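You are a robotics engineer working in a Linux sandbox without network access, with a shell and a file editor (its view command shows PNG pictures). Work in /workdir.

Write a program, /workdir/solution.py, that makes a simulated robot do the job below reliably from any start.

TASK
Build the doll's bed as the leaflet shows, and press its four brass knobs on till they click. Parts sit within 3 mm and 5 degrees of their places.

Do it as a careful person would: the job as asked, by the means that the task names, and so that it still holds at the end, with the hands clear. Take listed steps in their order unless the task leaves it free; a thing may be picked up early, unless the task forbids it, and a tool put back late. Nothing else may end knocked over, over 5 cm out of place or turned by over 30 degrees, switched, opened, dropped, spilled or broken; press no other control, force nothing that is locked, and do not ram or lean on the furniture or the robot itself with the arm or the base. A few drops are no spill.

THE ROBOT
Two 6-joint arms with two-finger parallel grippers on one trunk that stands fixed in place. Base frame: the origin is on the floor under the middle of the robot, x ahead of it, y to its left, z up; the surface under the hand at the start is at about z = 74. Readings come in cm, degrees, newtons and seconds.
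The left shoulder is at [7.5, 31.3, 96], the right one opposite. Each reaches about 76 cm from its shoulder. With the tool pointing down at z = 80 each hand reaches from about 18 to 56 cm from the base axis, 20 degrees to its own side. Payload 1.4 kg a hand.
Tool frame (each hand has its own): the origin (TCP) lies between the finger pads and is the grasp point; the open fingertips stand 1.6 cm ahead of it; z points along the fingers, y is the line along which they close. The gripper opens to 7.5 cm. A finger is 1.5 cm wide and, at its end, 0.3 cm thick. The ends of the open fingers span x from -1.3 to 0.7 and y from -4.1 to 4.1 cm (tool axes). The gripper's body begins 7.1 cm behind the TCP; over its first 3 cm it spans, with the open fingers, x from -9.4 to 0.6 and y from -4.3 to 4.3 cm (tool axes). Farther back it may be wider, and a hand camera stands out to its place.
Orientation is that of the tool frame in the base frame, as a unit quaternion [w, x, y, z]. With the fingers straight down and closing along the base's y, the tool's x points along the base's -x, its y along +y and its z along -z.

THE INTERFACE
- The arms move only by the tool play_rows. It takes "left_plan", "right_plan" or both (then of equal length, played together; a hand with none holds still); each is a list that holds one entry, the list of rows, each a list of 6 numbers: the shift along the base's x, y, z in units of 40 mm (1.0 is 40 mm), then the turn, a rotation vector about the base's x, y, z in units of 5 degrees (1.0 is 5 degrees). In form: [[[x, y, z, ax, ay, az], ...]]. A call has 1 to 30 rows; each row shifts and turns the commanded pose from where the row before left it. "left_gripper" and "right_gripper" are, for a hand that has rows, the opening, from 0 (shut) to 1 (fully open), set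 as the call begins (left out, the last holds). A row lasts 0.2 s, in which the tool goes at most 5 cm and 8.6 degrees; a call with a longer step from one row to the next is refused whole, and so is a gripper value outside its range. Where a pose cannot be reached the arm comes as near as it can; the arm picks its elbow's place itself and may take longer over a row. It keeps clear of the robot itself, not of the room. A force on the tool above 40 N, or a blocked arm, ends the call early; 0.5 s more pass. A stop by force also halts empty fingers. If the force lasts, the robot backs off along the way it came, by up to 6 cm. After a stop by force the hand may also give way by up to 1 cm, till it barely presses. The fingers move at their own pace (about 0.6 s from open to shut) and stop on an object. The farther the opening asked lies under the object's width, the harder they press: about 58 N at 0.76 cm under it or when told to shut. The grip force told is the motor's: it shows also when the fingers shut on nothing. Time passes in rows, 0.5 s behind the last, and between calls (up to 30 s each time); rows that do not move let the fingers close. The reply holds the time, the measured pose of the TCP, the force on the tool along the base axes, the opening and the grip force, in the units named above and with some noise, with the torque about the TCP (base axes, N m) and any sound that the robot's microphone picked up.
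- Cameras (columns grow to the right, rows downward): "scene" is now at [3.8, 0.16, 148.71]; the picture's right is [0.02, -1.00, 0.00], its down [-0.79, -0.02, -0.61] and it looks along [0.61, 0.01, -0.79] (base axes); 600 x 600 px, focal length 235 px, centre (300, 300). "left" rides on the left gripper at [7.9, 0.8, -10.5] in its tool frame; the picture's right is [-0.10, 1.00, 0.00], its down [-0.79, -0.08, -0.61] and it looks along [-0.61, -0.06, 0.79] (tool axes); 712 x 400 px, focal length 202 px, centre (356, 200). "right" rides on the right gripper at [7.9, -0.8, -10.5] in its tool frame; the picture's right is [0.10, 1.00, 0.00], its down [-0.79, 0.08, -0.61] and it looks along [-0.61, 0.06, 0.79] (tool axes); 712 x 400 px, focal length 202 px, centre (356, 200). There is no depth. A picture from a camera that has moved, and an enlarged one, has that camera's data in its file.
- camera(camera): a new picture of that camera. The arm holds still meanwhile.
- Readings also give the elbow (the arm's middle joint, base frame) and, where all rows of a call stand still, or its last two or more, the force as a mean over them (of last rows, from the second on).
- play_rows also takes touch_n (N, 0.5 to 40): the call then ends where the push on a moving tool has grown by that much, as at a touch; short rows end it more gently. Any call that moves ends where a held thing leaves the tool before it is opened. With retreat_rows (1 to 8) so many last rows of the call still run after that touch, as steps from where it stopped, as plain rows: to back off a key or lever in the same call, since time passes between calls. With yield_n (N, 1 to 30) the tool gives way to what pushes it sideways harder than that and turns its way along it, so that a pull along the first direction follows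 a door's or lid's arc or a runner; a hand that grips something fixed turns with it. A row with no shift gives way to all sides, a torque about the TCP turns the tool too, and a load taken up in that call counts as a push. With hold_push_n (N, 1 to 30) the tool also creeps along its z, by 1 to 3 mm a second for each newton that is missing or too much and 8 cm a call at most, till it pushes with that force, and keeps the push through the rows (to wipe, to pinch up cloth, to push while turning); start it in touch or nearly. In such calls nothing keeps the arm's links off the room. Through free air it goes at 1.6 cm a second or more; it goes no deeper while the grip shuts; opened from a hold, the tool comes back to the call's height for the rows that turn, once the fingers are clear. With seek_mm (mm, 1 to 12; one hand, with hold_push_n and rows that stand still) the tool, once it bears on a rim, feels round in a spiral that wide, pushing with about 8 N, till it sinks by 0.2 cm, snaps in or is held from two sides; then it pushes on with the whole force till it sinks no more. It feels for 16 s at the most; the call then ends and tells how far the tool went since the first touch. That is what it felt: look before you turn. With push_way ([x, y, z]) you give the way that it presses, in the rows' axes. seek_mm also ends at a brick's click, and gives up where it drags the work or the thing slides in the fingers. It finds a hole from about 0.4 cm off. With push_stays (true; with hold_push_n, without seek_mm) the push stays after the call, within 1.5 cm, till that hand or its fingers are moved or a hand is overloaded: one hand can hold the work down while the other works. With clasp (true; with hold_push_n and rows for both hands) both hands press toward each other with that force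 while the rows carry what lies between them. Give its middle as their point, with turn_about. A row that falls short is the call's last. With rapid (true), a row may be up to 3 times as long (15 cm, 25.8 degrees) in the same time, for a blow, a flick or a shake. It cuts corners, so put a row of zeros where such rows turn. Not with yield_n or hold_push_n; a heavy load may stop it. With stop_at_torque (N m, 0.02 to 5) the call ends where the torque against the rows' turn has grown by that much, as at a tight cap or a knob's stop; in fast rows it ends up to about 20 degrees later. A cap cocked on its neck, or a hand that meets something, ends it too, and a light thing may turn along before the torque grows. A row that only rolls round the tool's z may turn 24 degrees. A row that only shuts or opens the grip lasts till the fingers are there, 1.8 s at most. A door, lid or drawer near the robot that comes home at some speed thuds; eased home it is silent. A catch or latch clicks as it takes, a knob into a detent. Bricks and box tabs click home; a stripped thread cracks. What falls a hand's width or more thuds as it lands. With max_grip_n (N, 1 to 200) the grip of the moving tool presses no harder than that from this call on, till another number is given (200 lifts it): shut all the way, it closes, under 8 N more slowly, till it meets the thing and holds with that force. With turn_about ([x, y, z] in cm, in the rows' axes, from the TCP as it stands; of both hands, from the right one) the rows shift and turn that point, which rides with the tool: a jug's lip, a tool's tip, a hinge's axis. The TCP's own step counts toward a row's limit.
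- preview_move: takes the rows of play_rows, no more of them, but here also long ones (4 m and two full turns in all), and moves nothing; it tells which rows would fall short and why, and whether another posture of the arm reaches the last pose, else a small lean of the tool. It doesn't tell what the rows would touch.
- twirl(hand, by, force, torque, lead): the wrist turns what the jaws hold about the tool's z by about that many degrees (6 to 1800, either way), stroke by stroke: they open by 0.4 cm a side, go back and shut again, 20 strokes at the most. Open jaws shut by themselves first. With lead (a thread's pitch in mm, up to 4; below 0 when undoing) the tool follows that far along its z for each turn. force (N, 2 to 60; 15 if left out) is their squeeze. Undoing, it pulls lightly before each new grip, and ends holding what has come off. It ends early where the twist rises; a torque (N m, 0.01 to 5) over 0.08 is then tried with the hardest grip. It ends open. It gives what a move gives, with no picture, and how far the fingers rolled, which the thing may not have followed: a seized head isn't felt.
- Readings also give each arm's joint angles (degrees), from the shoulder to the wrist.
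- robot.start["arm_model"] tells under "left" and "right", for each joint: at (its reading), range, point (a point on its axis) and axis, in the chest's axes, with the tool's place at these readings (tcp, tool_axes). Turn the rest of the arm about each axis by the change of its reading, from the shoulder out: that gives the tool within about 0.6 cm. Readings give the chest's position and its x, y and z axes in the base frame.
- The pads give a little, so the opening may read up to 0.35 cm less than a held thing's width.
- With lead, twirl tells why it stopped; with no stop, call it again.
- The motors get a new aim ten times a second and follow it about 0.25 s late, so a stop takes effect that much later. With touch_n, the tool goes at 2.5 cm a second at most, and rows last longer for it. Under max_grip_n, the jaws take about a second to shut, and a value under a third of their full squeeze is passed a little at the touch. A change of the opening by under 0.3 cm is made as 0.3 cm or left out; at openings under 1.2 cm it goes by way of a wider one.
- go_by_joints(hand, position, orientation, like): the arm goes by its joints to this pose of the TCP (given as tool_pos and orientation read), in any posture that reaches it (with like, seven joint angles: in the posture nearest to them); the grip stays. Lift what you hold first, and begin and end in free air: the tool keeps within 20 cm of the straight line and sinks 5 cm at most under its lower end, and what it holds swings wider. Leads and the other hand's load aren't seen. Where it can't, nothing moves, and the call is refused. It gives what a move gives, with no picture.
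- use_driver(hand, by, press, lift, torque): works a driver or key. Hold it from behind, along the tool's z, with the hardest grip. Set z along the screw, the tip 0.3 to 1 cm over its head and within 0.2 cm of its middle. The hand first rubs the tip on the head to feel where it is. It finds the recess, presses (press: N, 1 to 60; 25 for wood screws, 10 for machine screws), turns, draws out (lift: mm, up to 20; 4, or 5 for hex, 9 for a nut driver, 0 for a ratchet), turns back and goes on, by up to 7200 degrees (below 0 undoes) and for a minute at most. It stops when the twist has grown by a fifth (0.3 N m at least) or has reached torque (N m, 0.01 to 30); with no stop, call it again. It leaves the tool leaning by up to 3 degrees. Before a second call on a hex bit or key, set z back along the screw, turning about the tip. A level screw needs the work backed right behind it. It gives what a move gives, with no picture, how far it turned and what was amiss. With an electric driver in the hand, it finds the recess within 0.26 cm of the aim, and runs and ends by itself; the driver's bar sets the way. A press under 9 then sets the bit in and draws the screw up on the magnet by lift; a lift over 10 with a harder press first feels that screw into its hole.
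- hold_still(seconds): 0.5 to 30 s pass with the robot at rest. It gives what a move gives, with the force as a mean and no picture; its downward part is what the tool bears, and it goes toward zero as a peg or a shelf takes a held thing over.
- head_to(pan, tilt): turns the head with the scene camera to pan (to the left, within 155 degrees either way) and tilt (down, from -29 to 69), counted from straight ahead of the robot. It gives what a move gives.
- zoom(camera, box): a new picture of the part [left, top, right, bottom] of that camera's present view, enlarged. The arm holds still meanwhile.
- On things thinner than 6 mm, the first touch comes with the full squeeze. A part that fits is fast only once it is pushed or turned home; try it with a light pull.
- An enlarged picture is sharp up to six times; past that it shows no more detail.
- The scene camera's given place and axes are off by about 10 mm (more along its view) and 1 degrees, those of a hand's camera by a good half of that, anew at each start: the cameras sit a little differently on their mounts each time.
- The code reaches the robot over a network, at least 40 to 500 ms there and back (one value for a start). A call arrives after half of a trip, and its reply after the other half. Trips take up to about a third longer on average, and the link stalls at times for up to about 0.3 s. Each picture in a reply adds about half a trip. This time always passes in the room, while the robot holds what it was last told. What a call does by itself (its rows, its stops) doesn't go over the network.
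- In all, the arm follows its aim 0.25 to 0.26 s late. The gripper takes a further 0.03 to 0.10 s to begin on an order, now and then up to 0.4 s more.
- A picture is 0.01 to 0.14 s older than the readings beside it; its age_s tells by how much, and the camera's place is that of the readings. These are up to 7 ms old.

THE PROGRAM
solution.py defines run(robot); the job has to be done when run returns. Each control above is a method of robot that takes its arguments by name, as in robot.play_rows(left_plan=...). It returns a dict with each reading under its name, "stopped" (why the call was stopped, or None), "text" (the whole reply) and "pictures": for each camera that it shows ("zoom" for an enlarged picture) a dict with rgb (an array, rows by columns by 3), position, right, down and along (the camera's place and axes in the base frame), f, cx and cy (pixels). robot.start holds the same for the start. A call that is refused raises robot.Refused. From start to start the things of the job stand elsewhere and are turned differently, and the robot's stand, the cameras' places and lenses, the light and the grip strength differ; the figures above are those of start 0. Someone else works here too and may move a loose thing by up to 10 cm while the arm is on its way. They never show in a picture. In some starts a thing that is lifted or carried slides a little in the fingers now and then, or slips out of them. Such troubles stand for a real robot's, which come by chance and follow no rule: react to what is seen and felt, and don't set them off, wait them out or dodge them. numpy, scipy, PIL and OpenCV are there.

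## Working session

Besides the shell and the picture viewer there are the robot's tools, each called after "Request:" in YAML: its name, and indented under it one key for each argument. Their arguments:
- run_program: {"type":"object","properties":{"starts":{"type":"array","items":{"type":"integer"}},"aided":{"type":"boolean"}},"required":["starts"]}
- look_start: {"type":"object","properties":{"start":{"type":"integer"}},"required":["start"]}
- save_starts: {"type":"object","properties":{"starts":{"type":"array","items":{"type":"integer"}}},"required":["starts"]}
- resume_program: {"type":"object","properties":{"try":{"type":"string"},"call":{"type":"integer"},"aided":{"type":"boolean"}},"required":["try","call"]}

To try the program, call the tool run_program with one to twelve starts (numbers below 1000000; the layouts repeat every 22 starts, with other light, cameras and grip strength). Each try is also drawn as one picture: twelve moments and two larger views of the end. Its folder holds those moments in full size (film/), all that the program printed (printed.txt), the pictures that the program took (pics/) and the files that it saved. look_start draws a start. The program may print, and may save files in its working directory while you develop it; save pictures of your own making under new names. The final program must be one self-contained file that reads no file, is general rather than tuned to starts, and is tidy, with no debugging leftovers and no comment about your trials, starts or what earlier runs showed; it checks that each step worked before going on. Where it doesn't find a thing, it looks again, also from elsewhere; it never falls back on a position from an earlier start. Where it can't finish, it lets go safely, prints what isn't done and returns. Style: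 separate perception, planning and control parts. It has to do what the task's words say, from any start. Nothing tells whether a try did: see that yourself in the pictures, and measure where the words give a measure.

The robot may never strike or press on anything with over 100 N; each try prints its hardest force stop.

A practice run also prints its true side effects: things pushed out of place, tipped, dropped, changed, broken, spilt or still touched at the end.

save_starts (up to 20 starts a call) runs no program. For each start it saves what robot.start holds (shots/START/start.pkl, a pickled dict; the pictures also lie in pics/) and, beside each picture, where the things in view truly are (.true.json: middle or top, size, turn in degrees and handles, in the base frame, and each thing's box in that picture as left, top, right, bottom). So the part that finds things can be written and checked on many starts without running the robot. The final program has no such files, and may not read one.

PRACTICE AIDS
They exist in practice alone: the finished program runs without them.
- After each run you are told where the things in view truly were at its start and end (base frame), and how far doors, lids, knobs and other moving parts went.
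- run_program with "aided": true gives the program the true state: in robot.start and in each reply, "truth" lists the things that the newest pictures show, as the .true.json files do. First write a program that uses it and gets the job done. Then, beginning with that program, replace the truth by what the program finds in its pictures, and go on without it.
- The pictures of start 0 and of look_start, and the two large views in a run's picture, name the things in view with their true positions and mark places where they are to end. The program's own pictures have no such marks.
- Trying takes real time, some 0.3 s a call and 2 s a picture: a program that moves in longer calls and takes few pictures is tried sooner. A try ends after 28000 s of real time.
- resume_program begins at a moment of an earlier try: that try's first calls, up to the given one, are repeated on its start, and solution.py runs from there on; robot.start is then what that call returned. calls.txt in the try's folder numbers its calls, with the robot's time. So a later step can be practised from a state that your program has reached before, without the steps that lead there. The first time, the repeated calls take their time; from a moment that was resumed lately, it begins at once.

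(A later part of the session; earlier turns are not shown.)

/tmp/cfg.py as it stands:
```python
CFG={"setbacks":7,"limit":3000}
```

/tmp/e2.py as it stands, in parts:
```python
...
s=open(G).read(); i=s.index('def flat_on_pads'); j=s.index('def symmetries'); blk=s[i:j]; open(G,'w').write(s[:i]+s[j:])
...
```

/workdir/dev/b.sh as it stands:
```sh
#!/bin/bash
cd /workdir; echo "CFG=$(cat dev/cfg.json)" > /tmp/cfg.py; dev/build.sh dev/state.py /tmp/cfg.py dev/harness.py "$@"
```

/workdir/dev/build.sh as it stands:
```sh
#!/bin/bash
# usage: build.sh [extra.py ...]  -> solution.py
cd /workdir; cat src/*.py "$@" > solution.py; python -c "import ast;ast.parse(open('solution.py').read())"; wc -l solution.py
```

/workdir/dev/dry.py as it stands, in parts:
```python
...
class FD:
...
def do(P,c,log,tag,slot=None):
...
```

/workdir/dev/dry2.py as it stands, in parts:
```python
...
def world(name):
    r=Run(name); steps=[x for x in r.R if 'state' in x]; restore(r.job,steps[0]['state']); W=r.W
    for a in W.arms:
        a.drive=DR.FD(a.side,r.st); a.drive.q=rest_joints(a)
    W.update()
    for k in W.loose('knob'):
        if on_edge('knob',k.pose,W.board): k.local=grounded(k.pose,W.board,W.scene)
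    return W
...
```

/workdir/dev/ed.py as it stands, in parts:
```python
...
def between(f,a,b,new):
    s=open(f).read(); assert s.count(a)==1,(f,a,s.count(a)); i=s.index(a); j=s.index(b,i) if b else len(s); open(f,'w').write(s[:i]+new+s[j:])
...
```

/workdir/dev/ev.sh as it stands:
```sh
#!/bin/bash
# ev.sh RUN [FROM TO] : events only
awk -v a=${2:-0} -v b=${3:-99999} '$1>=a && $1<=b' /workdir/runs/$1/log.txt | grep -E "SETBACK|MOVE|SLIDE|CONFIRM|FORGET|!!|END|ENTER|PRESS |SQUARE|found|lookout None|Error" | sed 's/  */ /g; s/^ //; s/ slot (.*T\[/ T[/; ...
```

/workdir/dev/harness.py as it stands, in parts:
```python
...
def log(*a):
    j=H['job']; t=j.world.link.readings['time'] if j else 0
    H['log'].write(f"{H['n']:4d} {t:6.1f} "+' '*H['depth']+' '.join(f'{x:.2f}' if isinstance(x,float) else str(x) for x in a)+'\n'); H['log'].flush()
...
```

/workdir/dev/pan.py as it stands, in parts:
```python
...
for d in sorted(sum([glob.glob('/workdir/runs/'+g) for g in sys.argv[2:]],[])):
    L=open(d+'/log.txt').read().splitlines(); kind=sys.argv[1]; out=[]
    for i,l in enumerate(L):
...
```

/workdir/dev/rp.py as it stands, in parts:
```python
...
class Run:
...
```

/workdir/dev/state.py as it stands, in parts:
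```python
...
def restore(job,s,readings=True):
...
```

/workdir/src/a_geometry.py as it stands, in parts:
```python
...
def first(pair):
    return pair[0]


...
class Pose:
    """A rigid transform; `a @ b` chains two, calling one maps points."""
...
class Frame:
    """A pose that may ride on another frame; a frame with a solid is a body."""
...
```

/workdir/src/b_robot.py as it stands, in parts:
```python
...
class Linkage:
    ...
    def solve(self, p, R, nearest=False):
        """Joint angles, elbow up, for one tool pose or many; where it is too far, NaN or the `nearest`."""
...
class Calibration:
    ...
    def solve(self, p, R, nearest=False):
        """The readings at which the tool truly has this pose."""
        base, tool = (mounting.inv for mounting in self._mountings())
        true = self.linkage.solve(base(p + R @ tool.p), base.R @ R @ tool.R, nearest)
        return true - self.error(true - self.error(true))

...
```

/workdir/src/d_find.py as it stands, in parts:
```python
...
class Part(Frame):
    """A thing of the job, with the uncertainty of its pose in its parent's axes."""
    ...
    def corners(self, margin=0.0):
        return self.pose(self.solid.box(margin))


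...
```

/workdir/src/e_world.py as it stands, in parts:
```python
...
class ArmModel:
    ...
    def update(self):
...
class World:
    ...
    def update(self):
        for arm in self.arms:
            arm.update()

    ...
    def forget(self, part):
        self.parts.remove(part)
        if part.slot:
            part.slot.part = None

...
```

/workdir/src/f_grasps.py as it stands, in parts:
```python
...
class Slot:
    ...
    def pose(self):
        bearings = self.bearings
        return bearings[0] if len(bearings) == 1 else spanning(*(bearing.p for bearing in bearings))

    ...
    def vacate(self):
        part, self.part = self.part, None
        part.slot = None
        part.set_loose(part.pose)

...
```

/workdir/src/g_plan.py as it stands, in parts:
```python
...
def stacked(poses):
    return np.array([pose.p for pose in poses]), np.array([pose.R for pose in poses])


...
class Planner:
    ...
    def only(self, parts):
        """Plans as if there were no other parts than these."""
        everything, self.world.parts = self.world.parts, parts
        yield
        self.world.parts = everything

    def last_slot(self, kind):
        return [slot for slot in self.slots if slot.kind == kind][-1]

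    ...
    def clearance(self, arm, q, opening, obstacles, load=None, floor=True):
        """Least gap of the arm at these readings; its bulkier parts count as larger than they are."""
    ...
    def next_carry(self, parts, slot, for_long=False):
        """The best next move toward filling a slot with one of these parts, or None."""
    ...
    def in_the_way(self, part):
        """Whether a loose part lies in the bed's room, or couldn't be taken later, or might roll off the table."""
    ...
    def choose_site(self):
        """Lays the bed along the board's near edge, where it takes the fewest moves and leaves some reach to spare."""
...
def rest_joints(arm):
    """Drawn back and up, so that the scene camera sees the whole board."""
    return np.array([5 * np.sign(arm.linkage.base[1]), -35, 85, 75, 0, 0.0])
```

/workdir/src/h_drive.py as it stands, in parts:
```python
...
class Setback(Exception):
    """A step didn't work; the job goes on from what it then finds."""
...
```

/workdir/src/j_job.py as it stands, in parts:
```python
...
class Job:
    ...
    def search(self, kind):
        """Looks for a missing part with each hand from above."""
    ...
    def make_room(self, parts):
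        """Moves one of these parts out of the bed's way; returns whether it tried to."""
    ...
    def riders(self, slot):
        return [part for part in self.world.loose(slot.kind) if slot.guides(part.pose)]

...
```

```bash
cd /workdir && python - <<'E'
import sys; sys.path.insert(0,'dev'); from ed import *
between(P,'    def hindrances(self, slot):','    def in_the_way(self, part):','''    def buries(self, carry, part):
        """Whether a carry to the bed would by itself put a loose part out of the hands' reach."""
        built = [other for other in self.world.parts if other.slot] + [Part(carry.part.kind, carry.release)]
        with self.only(built + [part]):
            return self.next_carry([part], self.last_slot(part.kind), for_long=True) is None

    def hindrances(self, parts, slot, for_long=False):
        """The movable parts that keep the hands from these; the room that the hands would take is reserved."""
        newest = [other.part for other in self.slots if other.part][-1:]
        others = [part for part in self.world.loose() + [part for part in newest if part.family == "end"]
                  if part not in parts and part.family != "panel"]
        with self.only([part for part in self.world.parts if part not in others]):
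            carry = self.next_carry(parts, slot, for_long)
        if carry is None:
            return []
        tools = [carry.pick] if for_long else [carry.pick, carry.release @ carry.grasp.local]
        self.reserved = [Frame(tool, None, self.HAND_ROOM) for tool in tools]
        q, opening = carry.arm.calibration.solve(*stacked(tools)), carry.grasp.span + 2 * self.PLAY
        return [part for part in others if self.clearance(carry.arm, q, opening, [part], floor=False).min() < 0.5]

''')
between(J,'    def make_room(self, parts):','    def riders(self, slot):','''    def make_room(self, parts):
        """Moves one of these parts out of the bed's way; returns whether it tried to."""
        for part in parts:
            slot = self.planner.last_slot(part.kind)
            carry = self.clearings[part] < 6 and self.planner.next_carry([part], slot, for_long=True)
            if carry:
                if part.slot:
                    part.slot.vacate()
                self.clearings[part] += 1
                self.clearings[part] += 2 * self.move(carry, slot)
                return True
        return False

    def unblock(self, parts, slot, for_long=False):
        """Moves away a part that keeps the hands from these; returns whether it tried to."""
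        try:
            return self.make_room(self.planner.hindrances(parts, slot, for_long))
        finally:
            self.planner.reserved = []

    def fill(self, slot):
        """Makes one move toward filling a slot; until the frame stands, parts in its way go first."""
        planner, loose = self.planner, self.world.loose
        blocking = sorted(filter(planner.in_the_way, loose() if slot in planner.slots[:4] else []),
                          key=self.world.off_felt)
        urgent = [part for part in blocking if part.kind == slot.kind]
        carry = planner.next_carry(urgent, slot) or planner.next_carry(loose(slot.kind), slot)
        blocking = [part for part in blocking if not (carry and part is carry.part)]
        if self.make_room(blocking):
            return
        if blocking and self.stage == 0 and not self.resited:
            self.resited = True
            planner.choose_site()
            return
        for part in blocking if carry and carry.settled is None else []:
            if planner.buries(carry, part) and self.unblock([part], planner.last_slot(part.kind), for_long=True):
                return
        if carry is not None:
            self.move(carry, slot)
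        elif not self.unblock(loose(slot.kind), slot):
            for part in loose(slot.kind):
                if part.corners()[:, 2].min() < self.world.BOARD_LEVEL + 1:
                    self.world.forget(part)
            self.search(slot.kind)
            raise Setback(f"no {slot.kind} was within reach")

''')
E
bash dev/b.sh; sed -n 1,60p dev/rp.py; cat > dev/dry3.py <<'E'
# dry run from a recorded step: dry3.py RUN CALL [knobx knoby]
import sys; sys.path.insert(0,'/workdir/dev')
import dry as DR
from rp import *
name,n=sys.argv[1],int(sys.argv[2])
r=Run(name); steps=[x for x in r.R if 'state' in x]; st=[x for x in steps if x['n']<=n][-1]; restore(r.job,st['state']); W=r.W; J=r.job; P=J.planner
for a in W.arms:
    a.drive=DR.FD(a.side,r.st); a.drive.q=rest_joints(a)
W.update(); log=[]; J.search=lambda k:None
if len(sys.argv)>3:
    k=W.loose('knob')[0]; k.local=Pose(np.array([float(sys.argv[3]),float(sys.argv[4]),76.0]),k.pose.R)
def move(c,sl):
    t0=time.time(); b=c.part.pose
    DR.do(P,c,log,c.part.kind+(' in ' if c.settled is None else ' park '),sl); print(log[-1],b.p.round(1),'->',c.part.pose.p.round(1),round(c.part.pose.yaw))
    if c.settled is None: c.part.local=sl.pose; c.part.slot=sl; sl.part=c.part
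    return True
J.move=move
for k in range(30):
    e=[s for s in P.slots if s.part is None]
    if not e: break
    t0=time.time()
    try: J.fill(e[0])
    except Setback as x: print('FAIL',x); break
    if time.time()-t0>8: print('  slow',round(time.time()-t0))
E
python dev/dry3.py 049_start158 54; echo; python dev/dry3.py 049_start158 124
```

```text
3477 solution.py
import sys; sys.path.insert(0,'/workdir/dev')
from env import *
exec(open('/workdir/dev/state.py').read())
class Run:
    def __init__(s,name):
        s.d='/workdir/runs/'+name; s.st=pickle.load(open(s.d+'/start.pkl','rb')); s.R=records(s.d); s.job=Job(FakeRobot(s.st)); s.W=s.job.world
        s.files=[f for f in sorted(glob.glob(s.d+'/pics/*.png'),key=lambda f:int(os.path.basename(f).split('_')[0])) if not os.path.basename(f).startswith('000')]
        s.cams={'scene':s.W.scene,**{a.side:a.camera for a in s.W.arms}}; s.fits={r['k']:r for r in s.R if r['t']=='fit'}
    def view(s,cam,i,meta=None): return View({**load_pic(s.files[i]),**(meta or {})},s.cams[cam])
    def at(s,k,when='before'):
        r=s.fits[k]; restore(s.job,r[when]); W=s.W; arm={a.side:a for a in W.arms}.get(r['arm'])
        return [s.view(*v) for v in r['views'] if v[1] is not None],arm,{(W.bed if t=='bed' else W.parts[t]):b for t,b in r['suspects'].items() if t is not None and when=='before'}
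    def draw(s,V,scale=1): return [overlay(v,s.W.things+[s.W.board],s.W.screens,4,scale) for v in V]
if __name__=='__main__':
    r=Run(sys.argv[1]); ims=[]
    for k in sys.argv[2:]:
        k,*sel=k.split(':'); V,a,S=r.at(int(k.rstrip('b')),'before' if k[-1]=='b' else 'after'); ims+=r.draw([V[int(i)] for i in sel] if sel else V)
    sheet(ims,2 if len(ims)!=3 else 3,'/tmp/l.png')
tall end in L2 [56.1  3.  74.9] -> [41.2  1.3 74.9] -1
short end park R4 [ 39.1 -21.7  74.9] -> [ 41.9 -11.6  74.9] -175
knob park R4 [ 37.3 -26.   76. ] -> [ 51.5 -34.1  76. ] -81
short end in R1 [ 41.9 -11.6  74.9] -> [ 40.6 -25.7  74.9] -1
rail in R2 [47.5 10.2 74.9] -> [ 46.7 -12.3  79.3] 89
rail in L3 [47.6 14.9 74.9] -> [ 35.1 -12.1  79.3] -91
slat in R1 [ 36.2 -39.   74.9] -> [41.1 -2.6 81.2] -1
slat park L3 [36.9 32.2 74.9] -> [41.6 14.2 74.9] 24
slat in R1 [41.6 14.2 74.9] -> [ 40.7 -21.8  81.2] -1
slat in L1 [42.5 30.8 74.9] -> [41.  -7.4 81.2] -1
slat in L2 [55.7 25.5 74.9] -> [ 40.8 -17.   81.2] -1
slat in L2 [63.5 25.3 74.9] -> [ 40.9 -12.2  81.2] -1
tall panel in R1 [ 47.3 -46.4  75.5] -> [41.2  1.3 82.4] -1
short panel in R0 [ 47.3 -41.5  75.5] -> [ 40.6 -25.7  82.4] -1
knob in R1 [ 36.6 -50.1  76. ] -> [49.8  1.1 93.2] 29
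knob in R1 [ 36.1 -56.3  75.1] -> [ 49.2 -25.9  89.2] 29
knob in R1 [ 51.5 -34.1  76. ] -> [32.7  1.5 93.2] 164
knob in R1 [ 31.9 -50.6  76. ] -> [ 32.1 -25.5  89.2] -106

short end park R5 [ 40.4 -25.8  74.9] -> [ 44.4 -11.6  74.9] 170
knob park R4 [ 37.4 -26.   76. ] -> [ 32.4 -31.9  76. ] -37
short end in R1 [ 44.4 -11.6  74.9] -> [ 40.5 -25.7  74.9] -1
rail in R2 [47.5 10.1 74.9] -> [ 46.5 -12.3  79.3] 89
rail in L3 [47.7 14.8 74.9] -> [ 34.9 -12.1  79.3] -91
slat in R1 [ 36.2 -39.2  74.9] -> [40.9 -2.6 81.2] -1
slat park L3 [36.9 32.2 74.9] -> [38.1 13.8 74.9] 8
slat in R1 [38.1 13.8 74.9] -> [ 40.5 -21.8  81.2] -1
slat in L1 [42.6 30.7 74.9] -> [40.8 -7.4 81.2] -1
slat in L2 [55.6 25.5 74.9] -> [ 40.6 -17.   81.2] -1
slat in L2 [63.5 25.2 74.9] -> [ 40.7 -12.2  81.2] -1
tall panel in R1 [ 47.3 -46.7  75.5] -> [41.   1.3 82.4] -1
short panel in R0 [ 47.4 -41.7  75.5] -> [ 40.5 -25.7  82.4] -1
knob in R1 [ 36.7 -50.2  76. ] -> [49.6  1.1 93.2] 29
knob in R1 [ 36.1 -56.3  75.1] -> [ 49.  -25.9  89.2] 29
knob in R1 [ 32.4 -31.9  76. ] -> [32.5  1.5 93.2] 59
knob in R1 [ 32.1 -50.7  76. ] -> [ 31.9 -25.5  89.2] -106
```

```bash
cd /workdir && for d in runs/0[34][0-9]_*; do [ -f $d/log.txt ] && grep -H -E "inspect False|inspect True.*moved ([2-9]|1[0-9])\." $d/log.txt | head -2 | sed -E 's/ +/ /g; s/runs\///; s/\/log.txt//' ; done | cut -c1-120 | tail -50
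```

```text
035_start100: 830 1230.3 inspect False knob (39.70,24.70,76.00 y-50.9 t90.0) moved 0.00,0 T[39.0, 19.7, 76.0] y-75.0 t87
035_start102: 580 919.1 inspect True tall panel (54.55,-25.30,75.50 y-1.2 t0.0) moved 2.94,0 T[53.5, -26.0, 81.0] y-90.0
035_start102: 582 921.3 inspect False tall panel (54.55,-25.30,75.50 y-1.2 t0.0) moved 0.00,0 T[53.5, -26.0, 81.0] y-90.
035_start104: 409 625.2 inspect False slat (38.08,10.76,74.90 y-139.3 t0.0) moved 0.00,0 T[43.3, 11.6, 75.6] y40.0 t0 d[
035_start94: 229 363.9 inspect True rail (60.85,47.81,74.69 y88.1 t3.6) moved 3.12,2 T[60.3, 49.5, 76.4] y89.0 t3 d[-0.5
035_start97: 433 696.6 inspect False slat (54.73,40.74,74.90 y89.4 t0.0) moved 0.00,0 T[47.0, 39.6, 75.6] y-92.0 t0 d[-7
035_start99: 390 704.5 inspect False slat (50.67,46.93,74.90 y89.9 t0.0) moved 0.00,0 T[55.3, 46.0, 75.6] y-90.0 t0 d[ 4
042_start111: 20 39.7 inspect False knob (41.46,-14.81,76.00 y-53.2 t92.7) moved 0.00,0 
042_start113: 35 78.4 inspect False slat (55.38,10.93,74.90 y153.1 t0.0) moved 0.00,0 
042_start115: 460 745.5 inspect False slat (51.60,51.73,74.90 y89.5 t0.0) moved 0.00,0 
042_start123: 378 660.5 inspect False slat (51.01,30.94,74.90 y101.6 t0.0) moved 0.00,0 
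042_start123: 503 894.9 inspect False slat (37.69,18.21,74.90 y-116.4 t0.0) moved 0.00,0 
042_start127: 31 63.1 inspect False knob (47.83,-6.31,76.00 y81.8 t89.5) moved 0.00,0 
045_start135: 421 624.9 inspect False slat (38.34,47.22,74.58 y90.1 t22.8) moved 0.00,0 
045_start137: 483 704.6 inspect True slat (60.21,53.71,74.83 y60.1 t0.5) moved 3.78,1 
046_start148: 62 145.3 inspect True rail (41.00,7.70,74.84 y0.1 t0.3) moved 2.24,6 
046_start148: 334 500.7 inspect True slat (31.92,16.34,74.90 y84.9 t0.0) moved 6.85,0 
046_start153: 20 48.0 inspect True slat (43.85,8.23,74.90 y154.0 t0.0) moved 3.86,0 
046_start160: 502 799.9 inspect False slat (49.40,47.32,73.85 y118.1 t0.2) moved 0.00,0 
049_start154: 505 761.3 inspect False slat (39.17,35.90,74.90 y90.2 t0.0) moved 0.00,0 
049_start156: 31 72.0 inspect False knob (39.84,-16.44,76.00 y-15.5 t89.5) moved 0.00,0 
049_start158: 33 72.1 inspect False knob (30.45,-27.60,75.97 y-110.3 t92.9) moved 0.00,0 
049_start162: 90 196.6 inspect True slat (52.04,14.21,74.90 y73.5 t0.0) moved 2.89,1 
049_start162: 93 207.4 inspect True slat (50.45,15.85,74.90 y73.3 t0.0) moved 2.29,0 
049_start163: 286 439.1 inspect True slat (40.67,25.73,75.02 y13.8 t0.2) moved 2.46,0 
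049_start165: 20 44.5 inspect False knob (31.57,0.68,76.01 y-142.1 t91.2) moved 0.00,0 
049_start167: 379 631.5 inspect False slat (49.64,30.75,74.90 y102.8 t0.0) moved 0.00,0 
```

```bash
cd /workdir && bash dev/ev.sh 049_start162 | grep -n -E "SETBACK|FORGET|found|!!|park" | cut -c1-220; echo; bash dev/ev.sh 049_start165 | grep -E "SETBACK|FORGET|found|!!|park|panel" | cut -c1-220; echo;  bash dev/ev.sh 049_start154 | grep -E -B2 -A2 "isn't where" | cut -c1-220; echo;  bash dev/ev.sh 049_start167 | grep -E -B3 -A2 "isn't where" | cut -c1-220;  echo;  bash dev/ev.sh 049_start163 | grep -E -B3 -A2 "SETBACK" | cut -c1-220
```

```text
1:8 found ['tall end(55.4,-7.0 y-0.4)', 'short end(48.2,-36.2 y105.4)', 'tall panel(47.5,-56.4,75.5 y179.7)', 'short panel(47.5
2:10 found ['slat(30.5,-53.3,75.4 y90.0 t89.1)']
3:17 MOVE slat (36.6,-4.0 y18.5 t8.5) -> park (36.8,-41.4,75.1 y-8.5) right cost 4.5 lean 17
4:35 MOVE slat (44.2,17.1 y94.4) -> park (39.4,21.0,75.1 y4.6) left cost 5.3 lean 15
5:48 MOVE slat (53.2,17.1 y74.3) -> park (36.8,-20.7,75.1 y-28.1) left cost 5.7 lean 30
6:51 MOVE rail (46.7,-17.3 y165.2) -> park (49.8,-22.0,75.1 y-16.7) right cost 4.1 lean 0
7:65 MOVE slat (60.6,15.9 y96.6) -> park (38.5,-22.3,75.1 y-15.7) left cost 9.7 rough True lean 42
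8:79 MOVE knob (28.8,-21.9,75.1 y105.9 t87.5) -> park (35.1,-54.8,76.2 y-39.9 t90.0) right cost 7.2 lean 13
9:84 MOVE slat (53.5,17.5,75.3 y73.6 t88.8) -> park (57.3,16.3,75.9 y-62.5 t37.0) left cost 6.1 lean 30
10:88 MOVE slat (52.8,16.9,74.8 y73.5 t1.4) -> park (59.0,19.9,75.1 y-20.6) left cost 5.9 lean 30
11:90 MOVE slat (52.0,14.2 y73.5) -> park (58.2,17.1,75.1 y-53.8) left cost 4.9 lean 30
12:93 MOVE slat (50.4,15.8 y73.3) -> park (57.4,17.6,75.1 y-63.0) left cost 4.7 lean 30
13:105 MOVE knob (28.8,-21.8,75.1 y102.7 t89.6) -> park (56.3,0.6,76.2 y9.3 t90.0) left cost 36.1 rough True lean 25
14:123 FORGET slat (30.5,-53.3,75.4 y90.0 t89.1)
17:156 MOVE knob (55.8,0.3,76.0 y-170.3 t90.0) -> park (32.2,-52.6,76.2 y-151.3 t90.0) right cost 6.6 lean 15
18:172 SETBACK something keeps the fingers from the knob
19:177 found ['slat(33.0,27.4,74.4 y62.1 t6.7)']
20:177 MOVE knob (55.9,0.6,76.0 y-169.5 t81.5) -> park (31.8,-50.0,76.2 y132.1 t90.0) right cost 7.6 lean 27
21:192 SETBACK something keeps the fingers from the knob
33:352 !! play_rows stopped in row 5 (right hand): the held thing left the tool; the commanded pose is now the measured one stop
34:352 FORGET rail (52.6,-21.4,89.3 y-16.8 t13.3)
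35:352 SETBACK the rail left the fingers
36:358 found ['rail(50.6,-21.3 y165.6)']
57:762 !! play_rows None heard: snap
61:833 !! play_rows None heard: snap
62:840 MOVE knob (57.0,1.0,76.0 y-171.0 t91.9) -> park (36.1,-40.5,76.2 y-31.4 t90.0) right cost 8.8 lean 32
66:910 !! play_rows None heard: snap
67:927 found ['knob(50.7,-62.6,76.0 y-52.4 t96.5)']
68:927 SETBACK no knob was within reach
69:932 MOVE knob (50.7,-62.3,76.0 y-48.2 t96.5) -> park (35.9,-37.8,76.2 y158.2 t90.0) right cost 6.8 lean 26
70:935 MOVE knob (51.2,-62.7,76.0 y-27.3 t88.8) -> park (33.8,-39.2,76.2 y176.3 t90.0) right cost 6.9 lean 21
74:999 !! play_rows None heard: snap

8 found ['tall end(56.2,23.1 y179.6)', 'short end(59.8,-5.6 y9.8)', 'tall panel(48.2,-26.4,75.5 y179.6)', 'short panel(48.3,-
17 MOVE knob (31.5,0.6,76.0 y-142.1 t91.2) -> park (33.2,-31.0,76.2 y-132.8 t90.0) right cost 4.1 lean 31
20 found ['knob(37.7,5.7,76.0 y-30.0 t89.6)']
20 SETBACK the knob isn't where it was
26 MOVE knob (35.0,17.4,76.0 y139.2 t89.2) -> park (34.3,-31.4,76.2 y-161.0 t90.0) right cost 4.5 lean 31
39 MOVE knob (41.7,-6.5,76.0 y42.8 t88.8) -> park (35.0,-22.9,76.2 y31.9 t90.0) right cost 4.5 lean 1
52 MOVE knob (37.7,5.6,76.0 y-29.6 t89.6) -> park (33.1,43.6,76.2 y68.3 t90.0) left cost 4.4 lean 30
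66 MOVE knob (29.3,17.3,75.1 y-92.7 t91.1) -> park (33.6,50.9,76.2 y73.7 t90.0) left cost 4.4 lean 14
88 !! play_rows stopped in row 7 (left hand): the held thing left the tool; the commanded pose is now the measured one stoppe
88 FORGET tall end (56.4,23.1,80.2 y-0.2 t0.7)
88 SETBACK the tall end left the fingers
94 found ['tall end(54.7,23.1 y-0.9)']
534 MOVE tall panel (48.1,-26.0,75.5 y178.6) -> tall panel (41.3,13.9,82.3 y-0.8) right cost 2.0 lean 62
542 !! play_rows stopped in row 6 (right hand): the held thing left the tool; the commanded pose is now the measured one stop
542 FORGET tall panel (49.5,-26.2,80.6 y-0.0 t0.4)
542 SETBACK the tall panel left the fingers
548 found ['tall panel(48.1,-26.2,75.5 y0.2)']
548 MOVE tall panel (48.1,-26.2,75.5 y0.2) -> tall panel (41.3,13.7,82.3 y-0.7) right cost 1.9 lean 62
653 SETBACK the tall panel doesn't go in
T 690 MOVE tall panel (47.8,-26.3,75.5 y0.6) -> tall panel (41.3,13.7,82.3 y-0.7) right cost 1.8 lean 62
T 876 CONFIRM True tall panel (41.4,13.6,82.4 y-0.7 t0.9) slot (41.4,13.8,82.3 y-0.4) 
876 MOVE short panel (48.3,-21.2,75.5 y-2.6) -> short panel (41.2,-13.3,82.3 y0.1) right cost 0.4 lean 15
T 925 CONFIRM True short panel (41.0,-13.3,82.3 y-0.6 t0.4) slot (41.0,-13.3,82.3 y-0.7) 
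976 !! play_rows None heard: snap
1034 !! play_rows None heard: snap
1089 !! play_rows None heard: snap
1095 MOVE knob (32.7,43.2,76.0 y-96.5 t90.0) -> park (33.6,50.9,76.2 y-104.1 t90.0) left cost 3.4 lean 0
1156 !! play_rows None heard: snap

501 MOVE slat (39.1,35.9 y90.2) -> slat 3 (41.0,-3.5,81.1 y1.2) left cost 0.6 lean 15
505 found ['slat(51.9,44.3,74.7 y32.8 t12.4)']
505 SETBACK the slat isn't where it was
510 MOVE slat (51.9,44.2,74.7 y33.6 t12.4) -> slat 3 (41.0,-3.5,81.1 y1.1) left cost 0.8 lean 13
T 547 CONFIRM True slat 3 (41.1,-3.4,81.1 y1.1) slot (41.1,-3.4,81.1 y1.1) 

FT 375 CONFIRM True slat 1 (41.7,-25.6,81.2 y0.3 t0.6) slot (41.8,-25.5,81.2 y0.3) 
375 MOVE slat (49.6,30.7 y102.8) -> slat 4 (41.7,-11.1,81.2 y0.3) left cost 1.2 lean 30
379 found ['slat(53.8,34.1,74.8 y113.3 t6.4)']
379 SETBACK the slat isn't where it was
384 FORGET slat (57.1,18.9 y171.8)
384 found ['slat(42.6,38.6,74.1 y101.7 t1.6)']

246 SLIDE (1, 0, 1) [ 0. -0.4 -0. ] [0.1 0.0 0.0 0.1 0.0 1.5]
263 CONFIRM True near rail (40.7,1.4,79.4 y90.4 t0.5) slot (40.7,1.5,79.3 y90.4) [-0.0 0.0 0.0 -0.0 0.0 0.0] 
263 MOVE slat (39.3,40.6 y90.1) -> slat 5 (46.4,11.1,81.2 y0.9) left cost 0.6 lean 30
273 SETBACK the slat is held too far from where it should be
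283 MOVE slat (43.0,26.2 y13.5) -> slat 5 (46.4,11.1,81.1 y0.8) left cost 0.7 lean 30
286 MOVE slat (40.6,25.7,75.0 y13.8 t0.2) -> slat 5 (46.5,11.0,81.1 y0.7) left cost 0.6 lean 15
--
856 PRESS (37.9,14.8,93.2 y0.7 t1.6) left lean 11
866 !! play_rows None heard: snap
872 MOVE knob (48.9,-40.4,75.1 y155.7 t90.3) -> park (38.6,-32.2,76.2 y36.1 t90.0) right cost 5.7 lean 15
883 SETBACK something keeps the fingers from the knob
888 MOVE knob (49.1,-40.7,75.1 y153.7 t91.2) -> near knob of the short end (38.2,-12.0,89.1 y135.5) right cost 2.4 lean 31
T 937 CONFIRM True near knob of the short end (38.2,-12.1,89.1 y0.6 t0.2) slot (38.1,-12.0,89.1 y0.6) 
```

```bash
cd /workdir && awk '$1>=548 && $1<=660' runs/049_start165/log.txt | grep -v " mv " | cut -c1-260 | sed -E 's/ +/ /g' | head -120
```

```text
 548 812.6 FIT#100 v1 q0.86 | bed 0.27,0.2 | T(41.37,13.73,74.90 y-0.7 t0.0) S[-0. -0.05] -0.0 0.5s
 548 812.6 found ['tall panel(48.15,-26.29,75.50 y0.2 t0.0)']
 548 812.6 ---- fill tall panel
 548 812.6 MOVE tall panel (48.15,-26.29,75.50 y0.2 t0.0) -> tall panel (41.37,13.73,82.35 y-0.7 t0.0) right cost 1.9 rough False lean 62
 550 818.5 FIT#101 v1 q0.83 | tool 0.07,0.1 0.1s
 550 818.5 inspect True tall panel (48.02,-26.23,75.50 y0.0 t0.0) moved 0.14,0 
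 550 818.5 room 3.40 1.40
 551 821.1 steer [-0.9 -0.3 0.5 -0.2 -0.2 0. -0.9 -0.3 0.6]
 552 822.2 grip 0.00 -> 0.53
 554 829.6 lookout [ 44.52 -15.35 121.28 63.97 38.33 31.1 ]
 556 833.3 FIT#102 v1 q0.75 | tool 0.18,0.4 0.2s
 560 833.3 FIT#103 v4 q0.85 | bed 0.09,0.0 | tall panel 0.15,0.7 q0.83/403 (41.16,13.77,95.46 y-0.1 t0.4) | tool 0.06,0.2 | tool 0.08,0.4 | T(41.38,13.65,74.90 y-0.5 t0.0) S[-0.3 0.34] -0.6 2.3s
 560 833.3 study off [-0.22 0.18 3.97 -0.22 0.06 4.02] 
 565 838.4 FIT#104 v4 q0.86 | bed 0.23,0.4 | tall panel 0.03,0.2 q0.87/416 (40.96,13.39,91.98 y-0.4 t1.4) | tool 0.07,0.1 | tool 0.17,0.2 | T(41.37,13.66,74.90 y-0.4 t0.0) S[-0.13 -0.1 ] 0.3 2.2s
 565 838.4 study off [-0.42 -0.27 0.41 -0.42 -0.27 0.63] 
 565 838.4 steer [4.3 7.5 2.7 0. 0.1 0. 4.4 8.1 1.5]
 568 845.1 steered 3 [ 1.9 -1.9 0.3 -0. -0.3 -0. 2. -1.3 -1.3]
 568 845.1 steer [ 1.9 -1.9 -2.4 -0. -0.3 -0.1 2. -1.3 -4.1]
 571 848.8 steered 3 [ 0.5 -0. 0.1 -0. -0.5 -0. 0.6 -0.7 -0.9]
 575 848.8 FIT#105 v4 q0.86 | bed 0.03,0.0 | tall panel 0.04,0.2 q0.87/409 (41.51,13.65,91.98 y-0.9 t0.8) | tool 0.05,0.1 | tool 0.16,0.2 | T(41.36,13.72,74.90 y-0.3 t0.0) S[-0.1 -0.23] 0.6 2.5s
 575 848.8 study off [ 0.14 -0.15 0.42 0.14 -0. 0.62] 
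 575 848.8 steer [-1.3 4.6 -0.1 -0. 0. -0. -1.2 1.4 -1.2]
 581 859.6 steered 6 [ 0.3 1. 0.7 -0. -0.6 0. 0.4 0.8 -0.4]
 585 859.6 FIT#106 v4 q0.81 | bed 0.02,0.2 | tall panel 0.16,2.2 q0.57/410 (41.38,13.55,91.87 y0.4 t2.8) | tool 0.02,0.0 | tool 0.04,0.1 | T(41.37,13.68,74.90 y-0.3 t0.0) S[-0.14 -0.19] 0.4 2.6s
 585 859.6 study off [ 0. -0.03 0.4 0.01 -0.22 0.43] 
 590 864.5 FIT#107 v4 q0.87 | bed 0.02,0.1 | tall panel 0.17,2.1 q0.87/396 (41.26,13.62,93.92 y-0.3 t0.9) | tool 0.02,0.0 | tool 0.06,0.0 | T(41.38,13.68,74.90 y-0.3 t0.0) S[-0.12 -0.3 ] 0.7 2.3s
 591 868.4 anchor r [-0.02 -0.13 0.17 -0.13 0.01 -0.01]
 595 868.4 FIT#108 v4 q0.87 | bed 0.04,0.2 | tall panel 0.00,0.1 q0.85/407 (41.25,13.61,93.94 y-0.3 t0.8) | tool 0.02,0.1 | tool 0.04,0.1 | T(41.37,13.66,74.90 y-0.3 t0.0) S[-0.13 -0.28] 0.8 2.2s
 595 868.4 study off [-0.12 -0.06 2.4 -0.12 -0.04 2.56] 
 600 872.8 FIT#109 v4 q0.86 | bed 0.06,0.2 | tall panel 0.02,0.2 q0.86/412 (41.27,13.41,91.80 y-0.2 t1.4) | tool 0.01,0.0 | tool 0.07,0.1 | T(41.38,13.65,74.90 y-0.2 t0.0) S[-0.19 -0.18] 0.5 2.3s
 600 872.8 study off [-0.11 -0.24 0.26 -0.11 -0.25 0.41] 
 600 872.8 steer [ 1.2 6.6 3.5 0. -0. 0.1 1.3 7.1 2.7]
 603 879.7 steered 3 [ 1.2 -0.2 1.2 -0. -0.3 0. 1.3 -0.3 0.3]
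 603 879.7 steer [ 1.2 -0.2 -1.6 -0. -0.3 -0. 1.3 -0.3 -2.5]
 606 883.5 steered 3 [ 0.8 -3.6 0.5 -0. -0.7 0. 0.9 -2.6 -0.2]
 610 883.5 FIT#110 v4 q0.87 | bed 0.01,0.1 | tall panel 0.03,0.1 q0.86/408 (41.33,13.84,91.88 y-0.0 t0.4) | tool 0.02,0.0 | tool 0.03,0.1 | T(41.39,13.66,74.90 y-0.3 t0.0) S[-0.17 -0.19] 0.5 2.7s
 610 883.5 study off [-0.06 0.22 0.37 -0.06 0.15 0.46] 
 610 883.5 steer [ 0.8 -4.6 0.1 -0. -0.9 -0. 0.8 -2.7 -0.3]
 612 889.6 steered 2 [-0.2 -0.9 -0.1 -0. -0.6 -0. -0.2 -0.3 -0.3]
 616 889.6 FIT#111 v4 q0.82 | bed 0.02,0.1 | tall panel 0.19,2.4 q0.62/409 (41.49,13.59,92.00 y0.6 t2.6) | tool 0.02,0.1 | tool 0.04,0.1 | T(41.39,13.66,74.90 y-0.3 t0.0) S[-0.18 -0.15] 0.4 2.7s
 616 889.6 study off [ 0.1 0.05 0.65 0.1 -0.18 0.42] 
 621 894.5 FIT#112 v4 q0.86 | bed 0.01,0.0 | tall panel 0.19,2.5 q0.85/400 (41.30,13.60,93.58 y-0.3 t0.4) | tool 0.02,0.0 | tool 0.02,0.1 | T(41.38,13.68,74.90 y-0.2 t0.0) S[-0.13 -0.29] 0.8 2.3s
 625 894.5 FIT#113 v4 q0.86 | bed 0.06,0.2 | tall panel 0.01,0.1 q0.83/412 (41.30,13.61,93.60 y-0.2 t0.4) | tool 0.01,0.0 | tool 0.02,0.0 | T(41.39,13.67,74.90 y-0.2 t0.0) S[-0.18 -0.21] 0.5 2.5s
 625 894.5 study off [-0.09 -0.07 2.1 -0.09 -0.06 2.18] 
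 630 902.3 FIT#114 v4 q0.86 | bed 0.02,0.1 | tall panel 0.02,0.1 q0.86/410 (41.31,13.39,91.95 y-0.2 t1.1) | tool 0.01,0.0 | tool 0.03,0.1 | T(41.38,13.68,74.90 y-0.2 t0.0) S[-0.16 -0.24] 0.8 2.4s
 630 902.3 study off [-0.06 -0.28 0.45 -0.06 -0.3 0.53] 
 630 902.3 steer [ 0.8 8. 2.5 -0. 0.2 0. 0.9 8.7 2.1]
 632 908.0 steered 2 [ 2.1 -2.1 0.9 0. -0.3 0. 2.2 -1.9 -0.2]
 632 908.0 steer [ 2.1 -2.1 -1.8 0. -0.3 -0. 2.2 -1.9 -2.9]
 635 911.7 steered 3 [-0.2 -0.9 -0.4 -0. -0.5 -0. -0.1 0.6 -0.6]
 639 911.7 FIT#115 v4 q0.82 | bed 0.05,0.2 | tall panel 0.33,3.0 q0.62/410 (41.57,13.50,92.10 y0.1 t3.2) | tool 0.02,0.0 | tool 0.07,0.1 | T(41.40,13.72,74.90 y-0.2 t0.0) S[-0.18 -0.23] 0.6 2.4s
 639 911.7 study off [ 0.18 -0.18 0.81 0.18 -0.26 0.48] 
 639 911.7 steer [-1.5 6. -2.3 0. -1.2 -0. -1.6 7.5 -0.4]
 644 921.0 steered 5 [ 0.3 -0. 0.2 -0. -0.8 0. 0.3 -0.7 -0.1]
 648 921.0 FIT#116 v4 q0.83 | bed 0.01,0.2 | tall panel 0.33,4.0 q0.70/411 (41.21,14.10,91.70 y0.2 t3.4) | tool 0.02,0.0 | tool 0.07,0.1 | T(41.42,13.66,74.90 y-0.1 t0.0) S[-0.29 -0.02] -0.0 2.7s
 648 921.0 study off [-0.21 0.48 -0.03 -0.2 0.39 0.5 ] 
 653 925.9 FIT#117 v4 q0.86 | bed 0.01,0.1 | tall panel 0.06,1.1 q0.86/406 (41.01,13.98,93.55 y-0.0 t2.4) | tool 0.01,0.0 | tool 0.03,0.0 | T(41.39,13.70,74.90 y-0.2 t0.0) S[-0.2 -0.17] 0.4 2.4s
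 653 925.9 SETBACK the tall panel doesn't go in
 653 925.9 ---- take_stock
 656 938.8 anchor r [-0.01 0.01 0. 0.03 -0.11 0.02]
 656 938.8 lookout [-33.31 38.15 67.9 43.41 32.77 101.55]
 658 945.6 FIT#118 v1 q0.81 | tool 0.09,0.3 0.2s
```

```bash
cd /workdir && python dev/rp.py 049_start165 106 && cp /tmp/l.png /tmp/l1.png && python dev/rp.py 049_start165 106b && sed -n '/def try_tilts/,/^$/p;/def refine_best/,/^$/p' src/c_fit.py; grep -n -A14 "def try_tilts" src/c_fit.py;  grep -n -A22 "def refine_best" src/c_fit.py
```

```text
    def try_tilts(self, plate, known):
        """Refines a plate from a pose known earlier and from many tilts; seen edge-on, its edges look alike."""
        found, plate.local = self.x[self.slots[plate]], self.start[plate]
        alone = Fit(self.views, [plate], {plate: self.free[plate]}, self.screens, self.spacing)
        known = np.linalg.solve(self.free[plate], plate.local.twist_to(known))
        tilts = sorted(itertools.product(np.arange(-2, 3) * 0.8, repeat=2), key=norm)[:21]
        starts = [known] + [known * (1, 0, 1, 0, 1, 0) + (0, 0, 0, a, 0, b) for a, b in tilts] + [found]
        self.x[self.slots[plate]] = alone.refine_best(starts, (7, 4, 3), caution=0.008).x
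        self.set(self.x)
        self.refine((4, 3))

    def refine_best(self, starts, reaches, caution=0.0):
        """Refines from each of several starts and keeps the best result.

196:    def try_tilts(self, plate, known):
197-        """Refines a plate from a pose known earlier and from many tilts; seen edge-on, its edges look alike."""
198-        found, plate.local = self.x[self.slots[plate]], self.start[plate]
199-        alone = Fit(self.views, [plate], {plate: self.free[plate]}, self.screens, self.spacing)
200-        known = np.linalg.solve(self.free[plate], plate.local.twist_to(known))
201-        tilts = sorted(itertools.product(np.arange(-2, 3) * 0.8, repeat=2), key=norm)[:21]
202-        starts = [known] + [known * (1, 0, 1, 0, 1, 0) + (0, 0, 0, a, 0, b) for a, b in tilts] + [found]
203-        self.x[self.slots[plate]] = alone.refine_best(starts, (7, 4, 3), caution=0.008).x
204-        self.set(self.x)
205-        self.refine((4, 3))
206-
207-    def undo(self):
208-        self.set(np.zeros_like(self.x))
209-
210-    def outlines(self, spacing):
316:    def refine_best(self, starts, reaches, caution=0.0):
317-        """Refines from each of several starts and keeps the best result.
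318-
319-        The earlier one wins a near tie; with `caution`, also the one that strays least from what was expected.
320-        """
321-        results = []
322-        for k, x in enumerate(starts):
323-            self.set(x)
324-            self.refine(reaches)
325-            merit = self.quality() - 0.001 * k - caution * self.x @ self.x
326-            results.append((merit, self.x, self.covariance, self.support))
327-        _, x, self.covariance, self.support = max(results, key=first)
328-        self.set(x)
329-        return self
330-
331-    def spread(self, frame):
332-        """Covariance of a frame's fitted shift and turn."""
333-        return self.free[frame] @ self.covariance[self.slots[frame], self.slots[frame]] @ self.free[frame].T
334-
335-    def quality(self, body=None):
336-        """Share of a body's edge points (or of all) that lie on an edge in the pictures."""
337-        hits = [h for b, own in self.support.items() if body in (None, b) for h in own]
338-        return float(np.sum(hits) / (len(hits) + 4))
```

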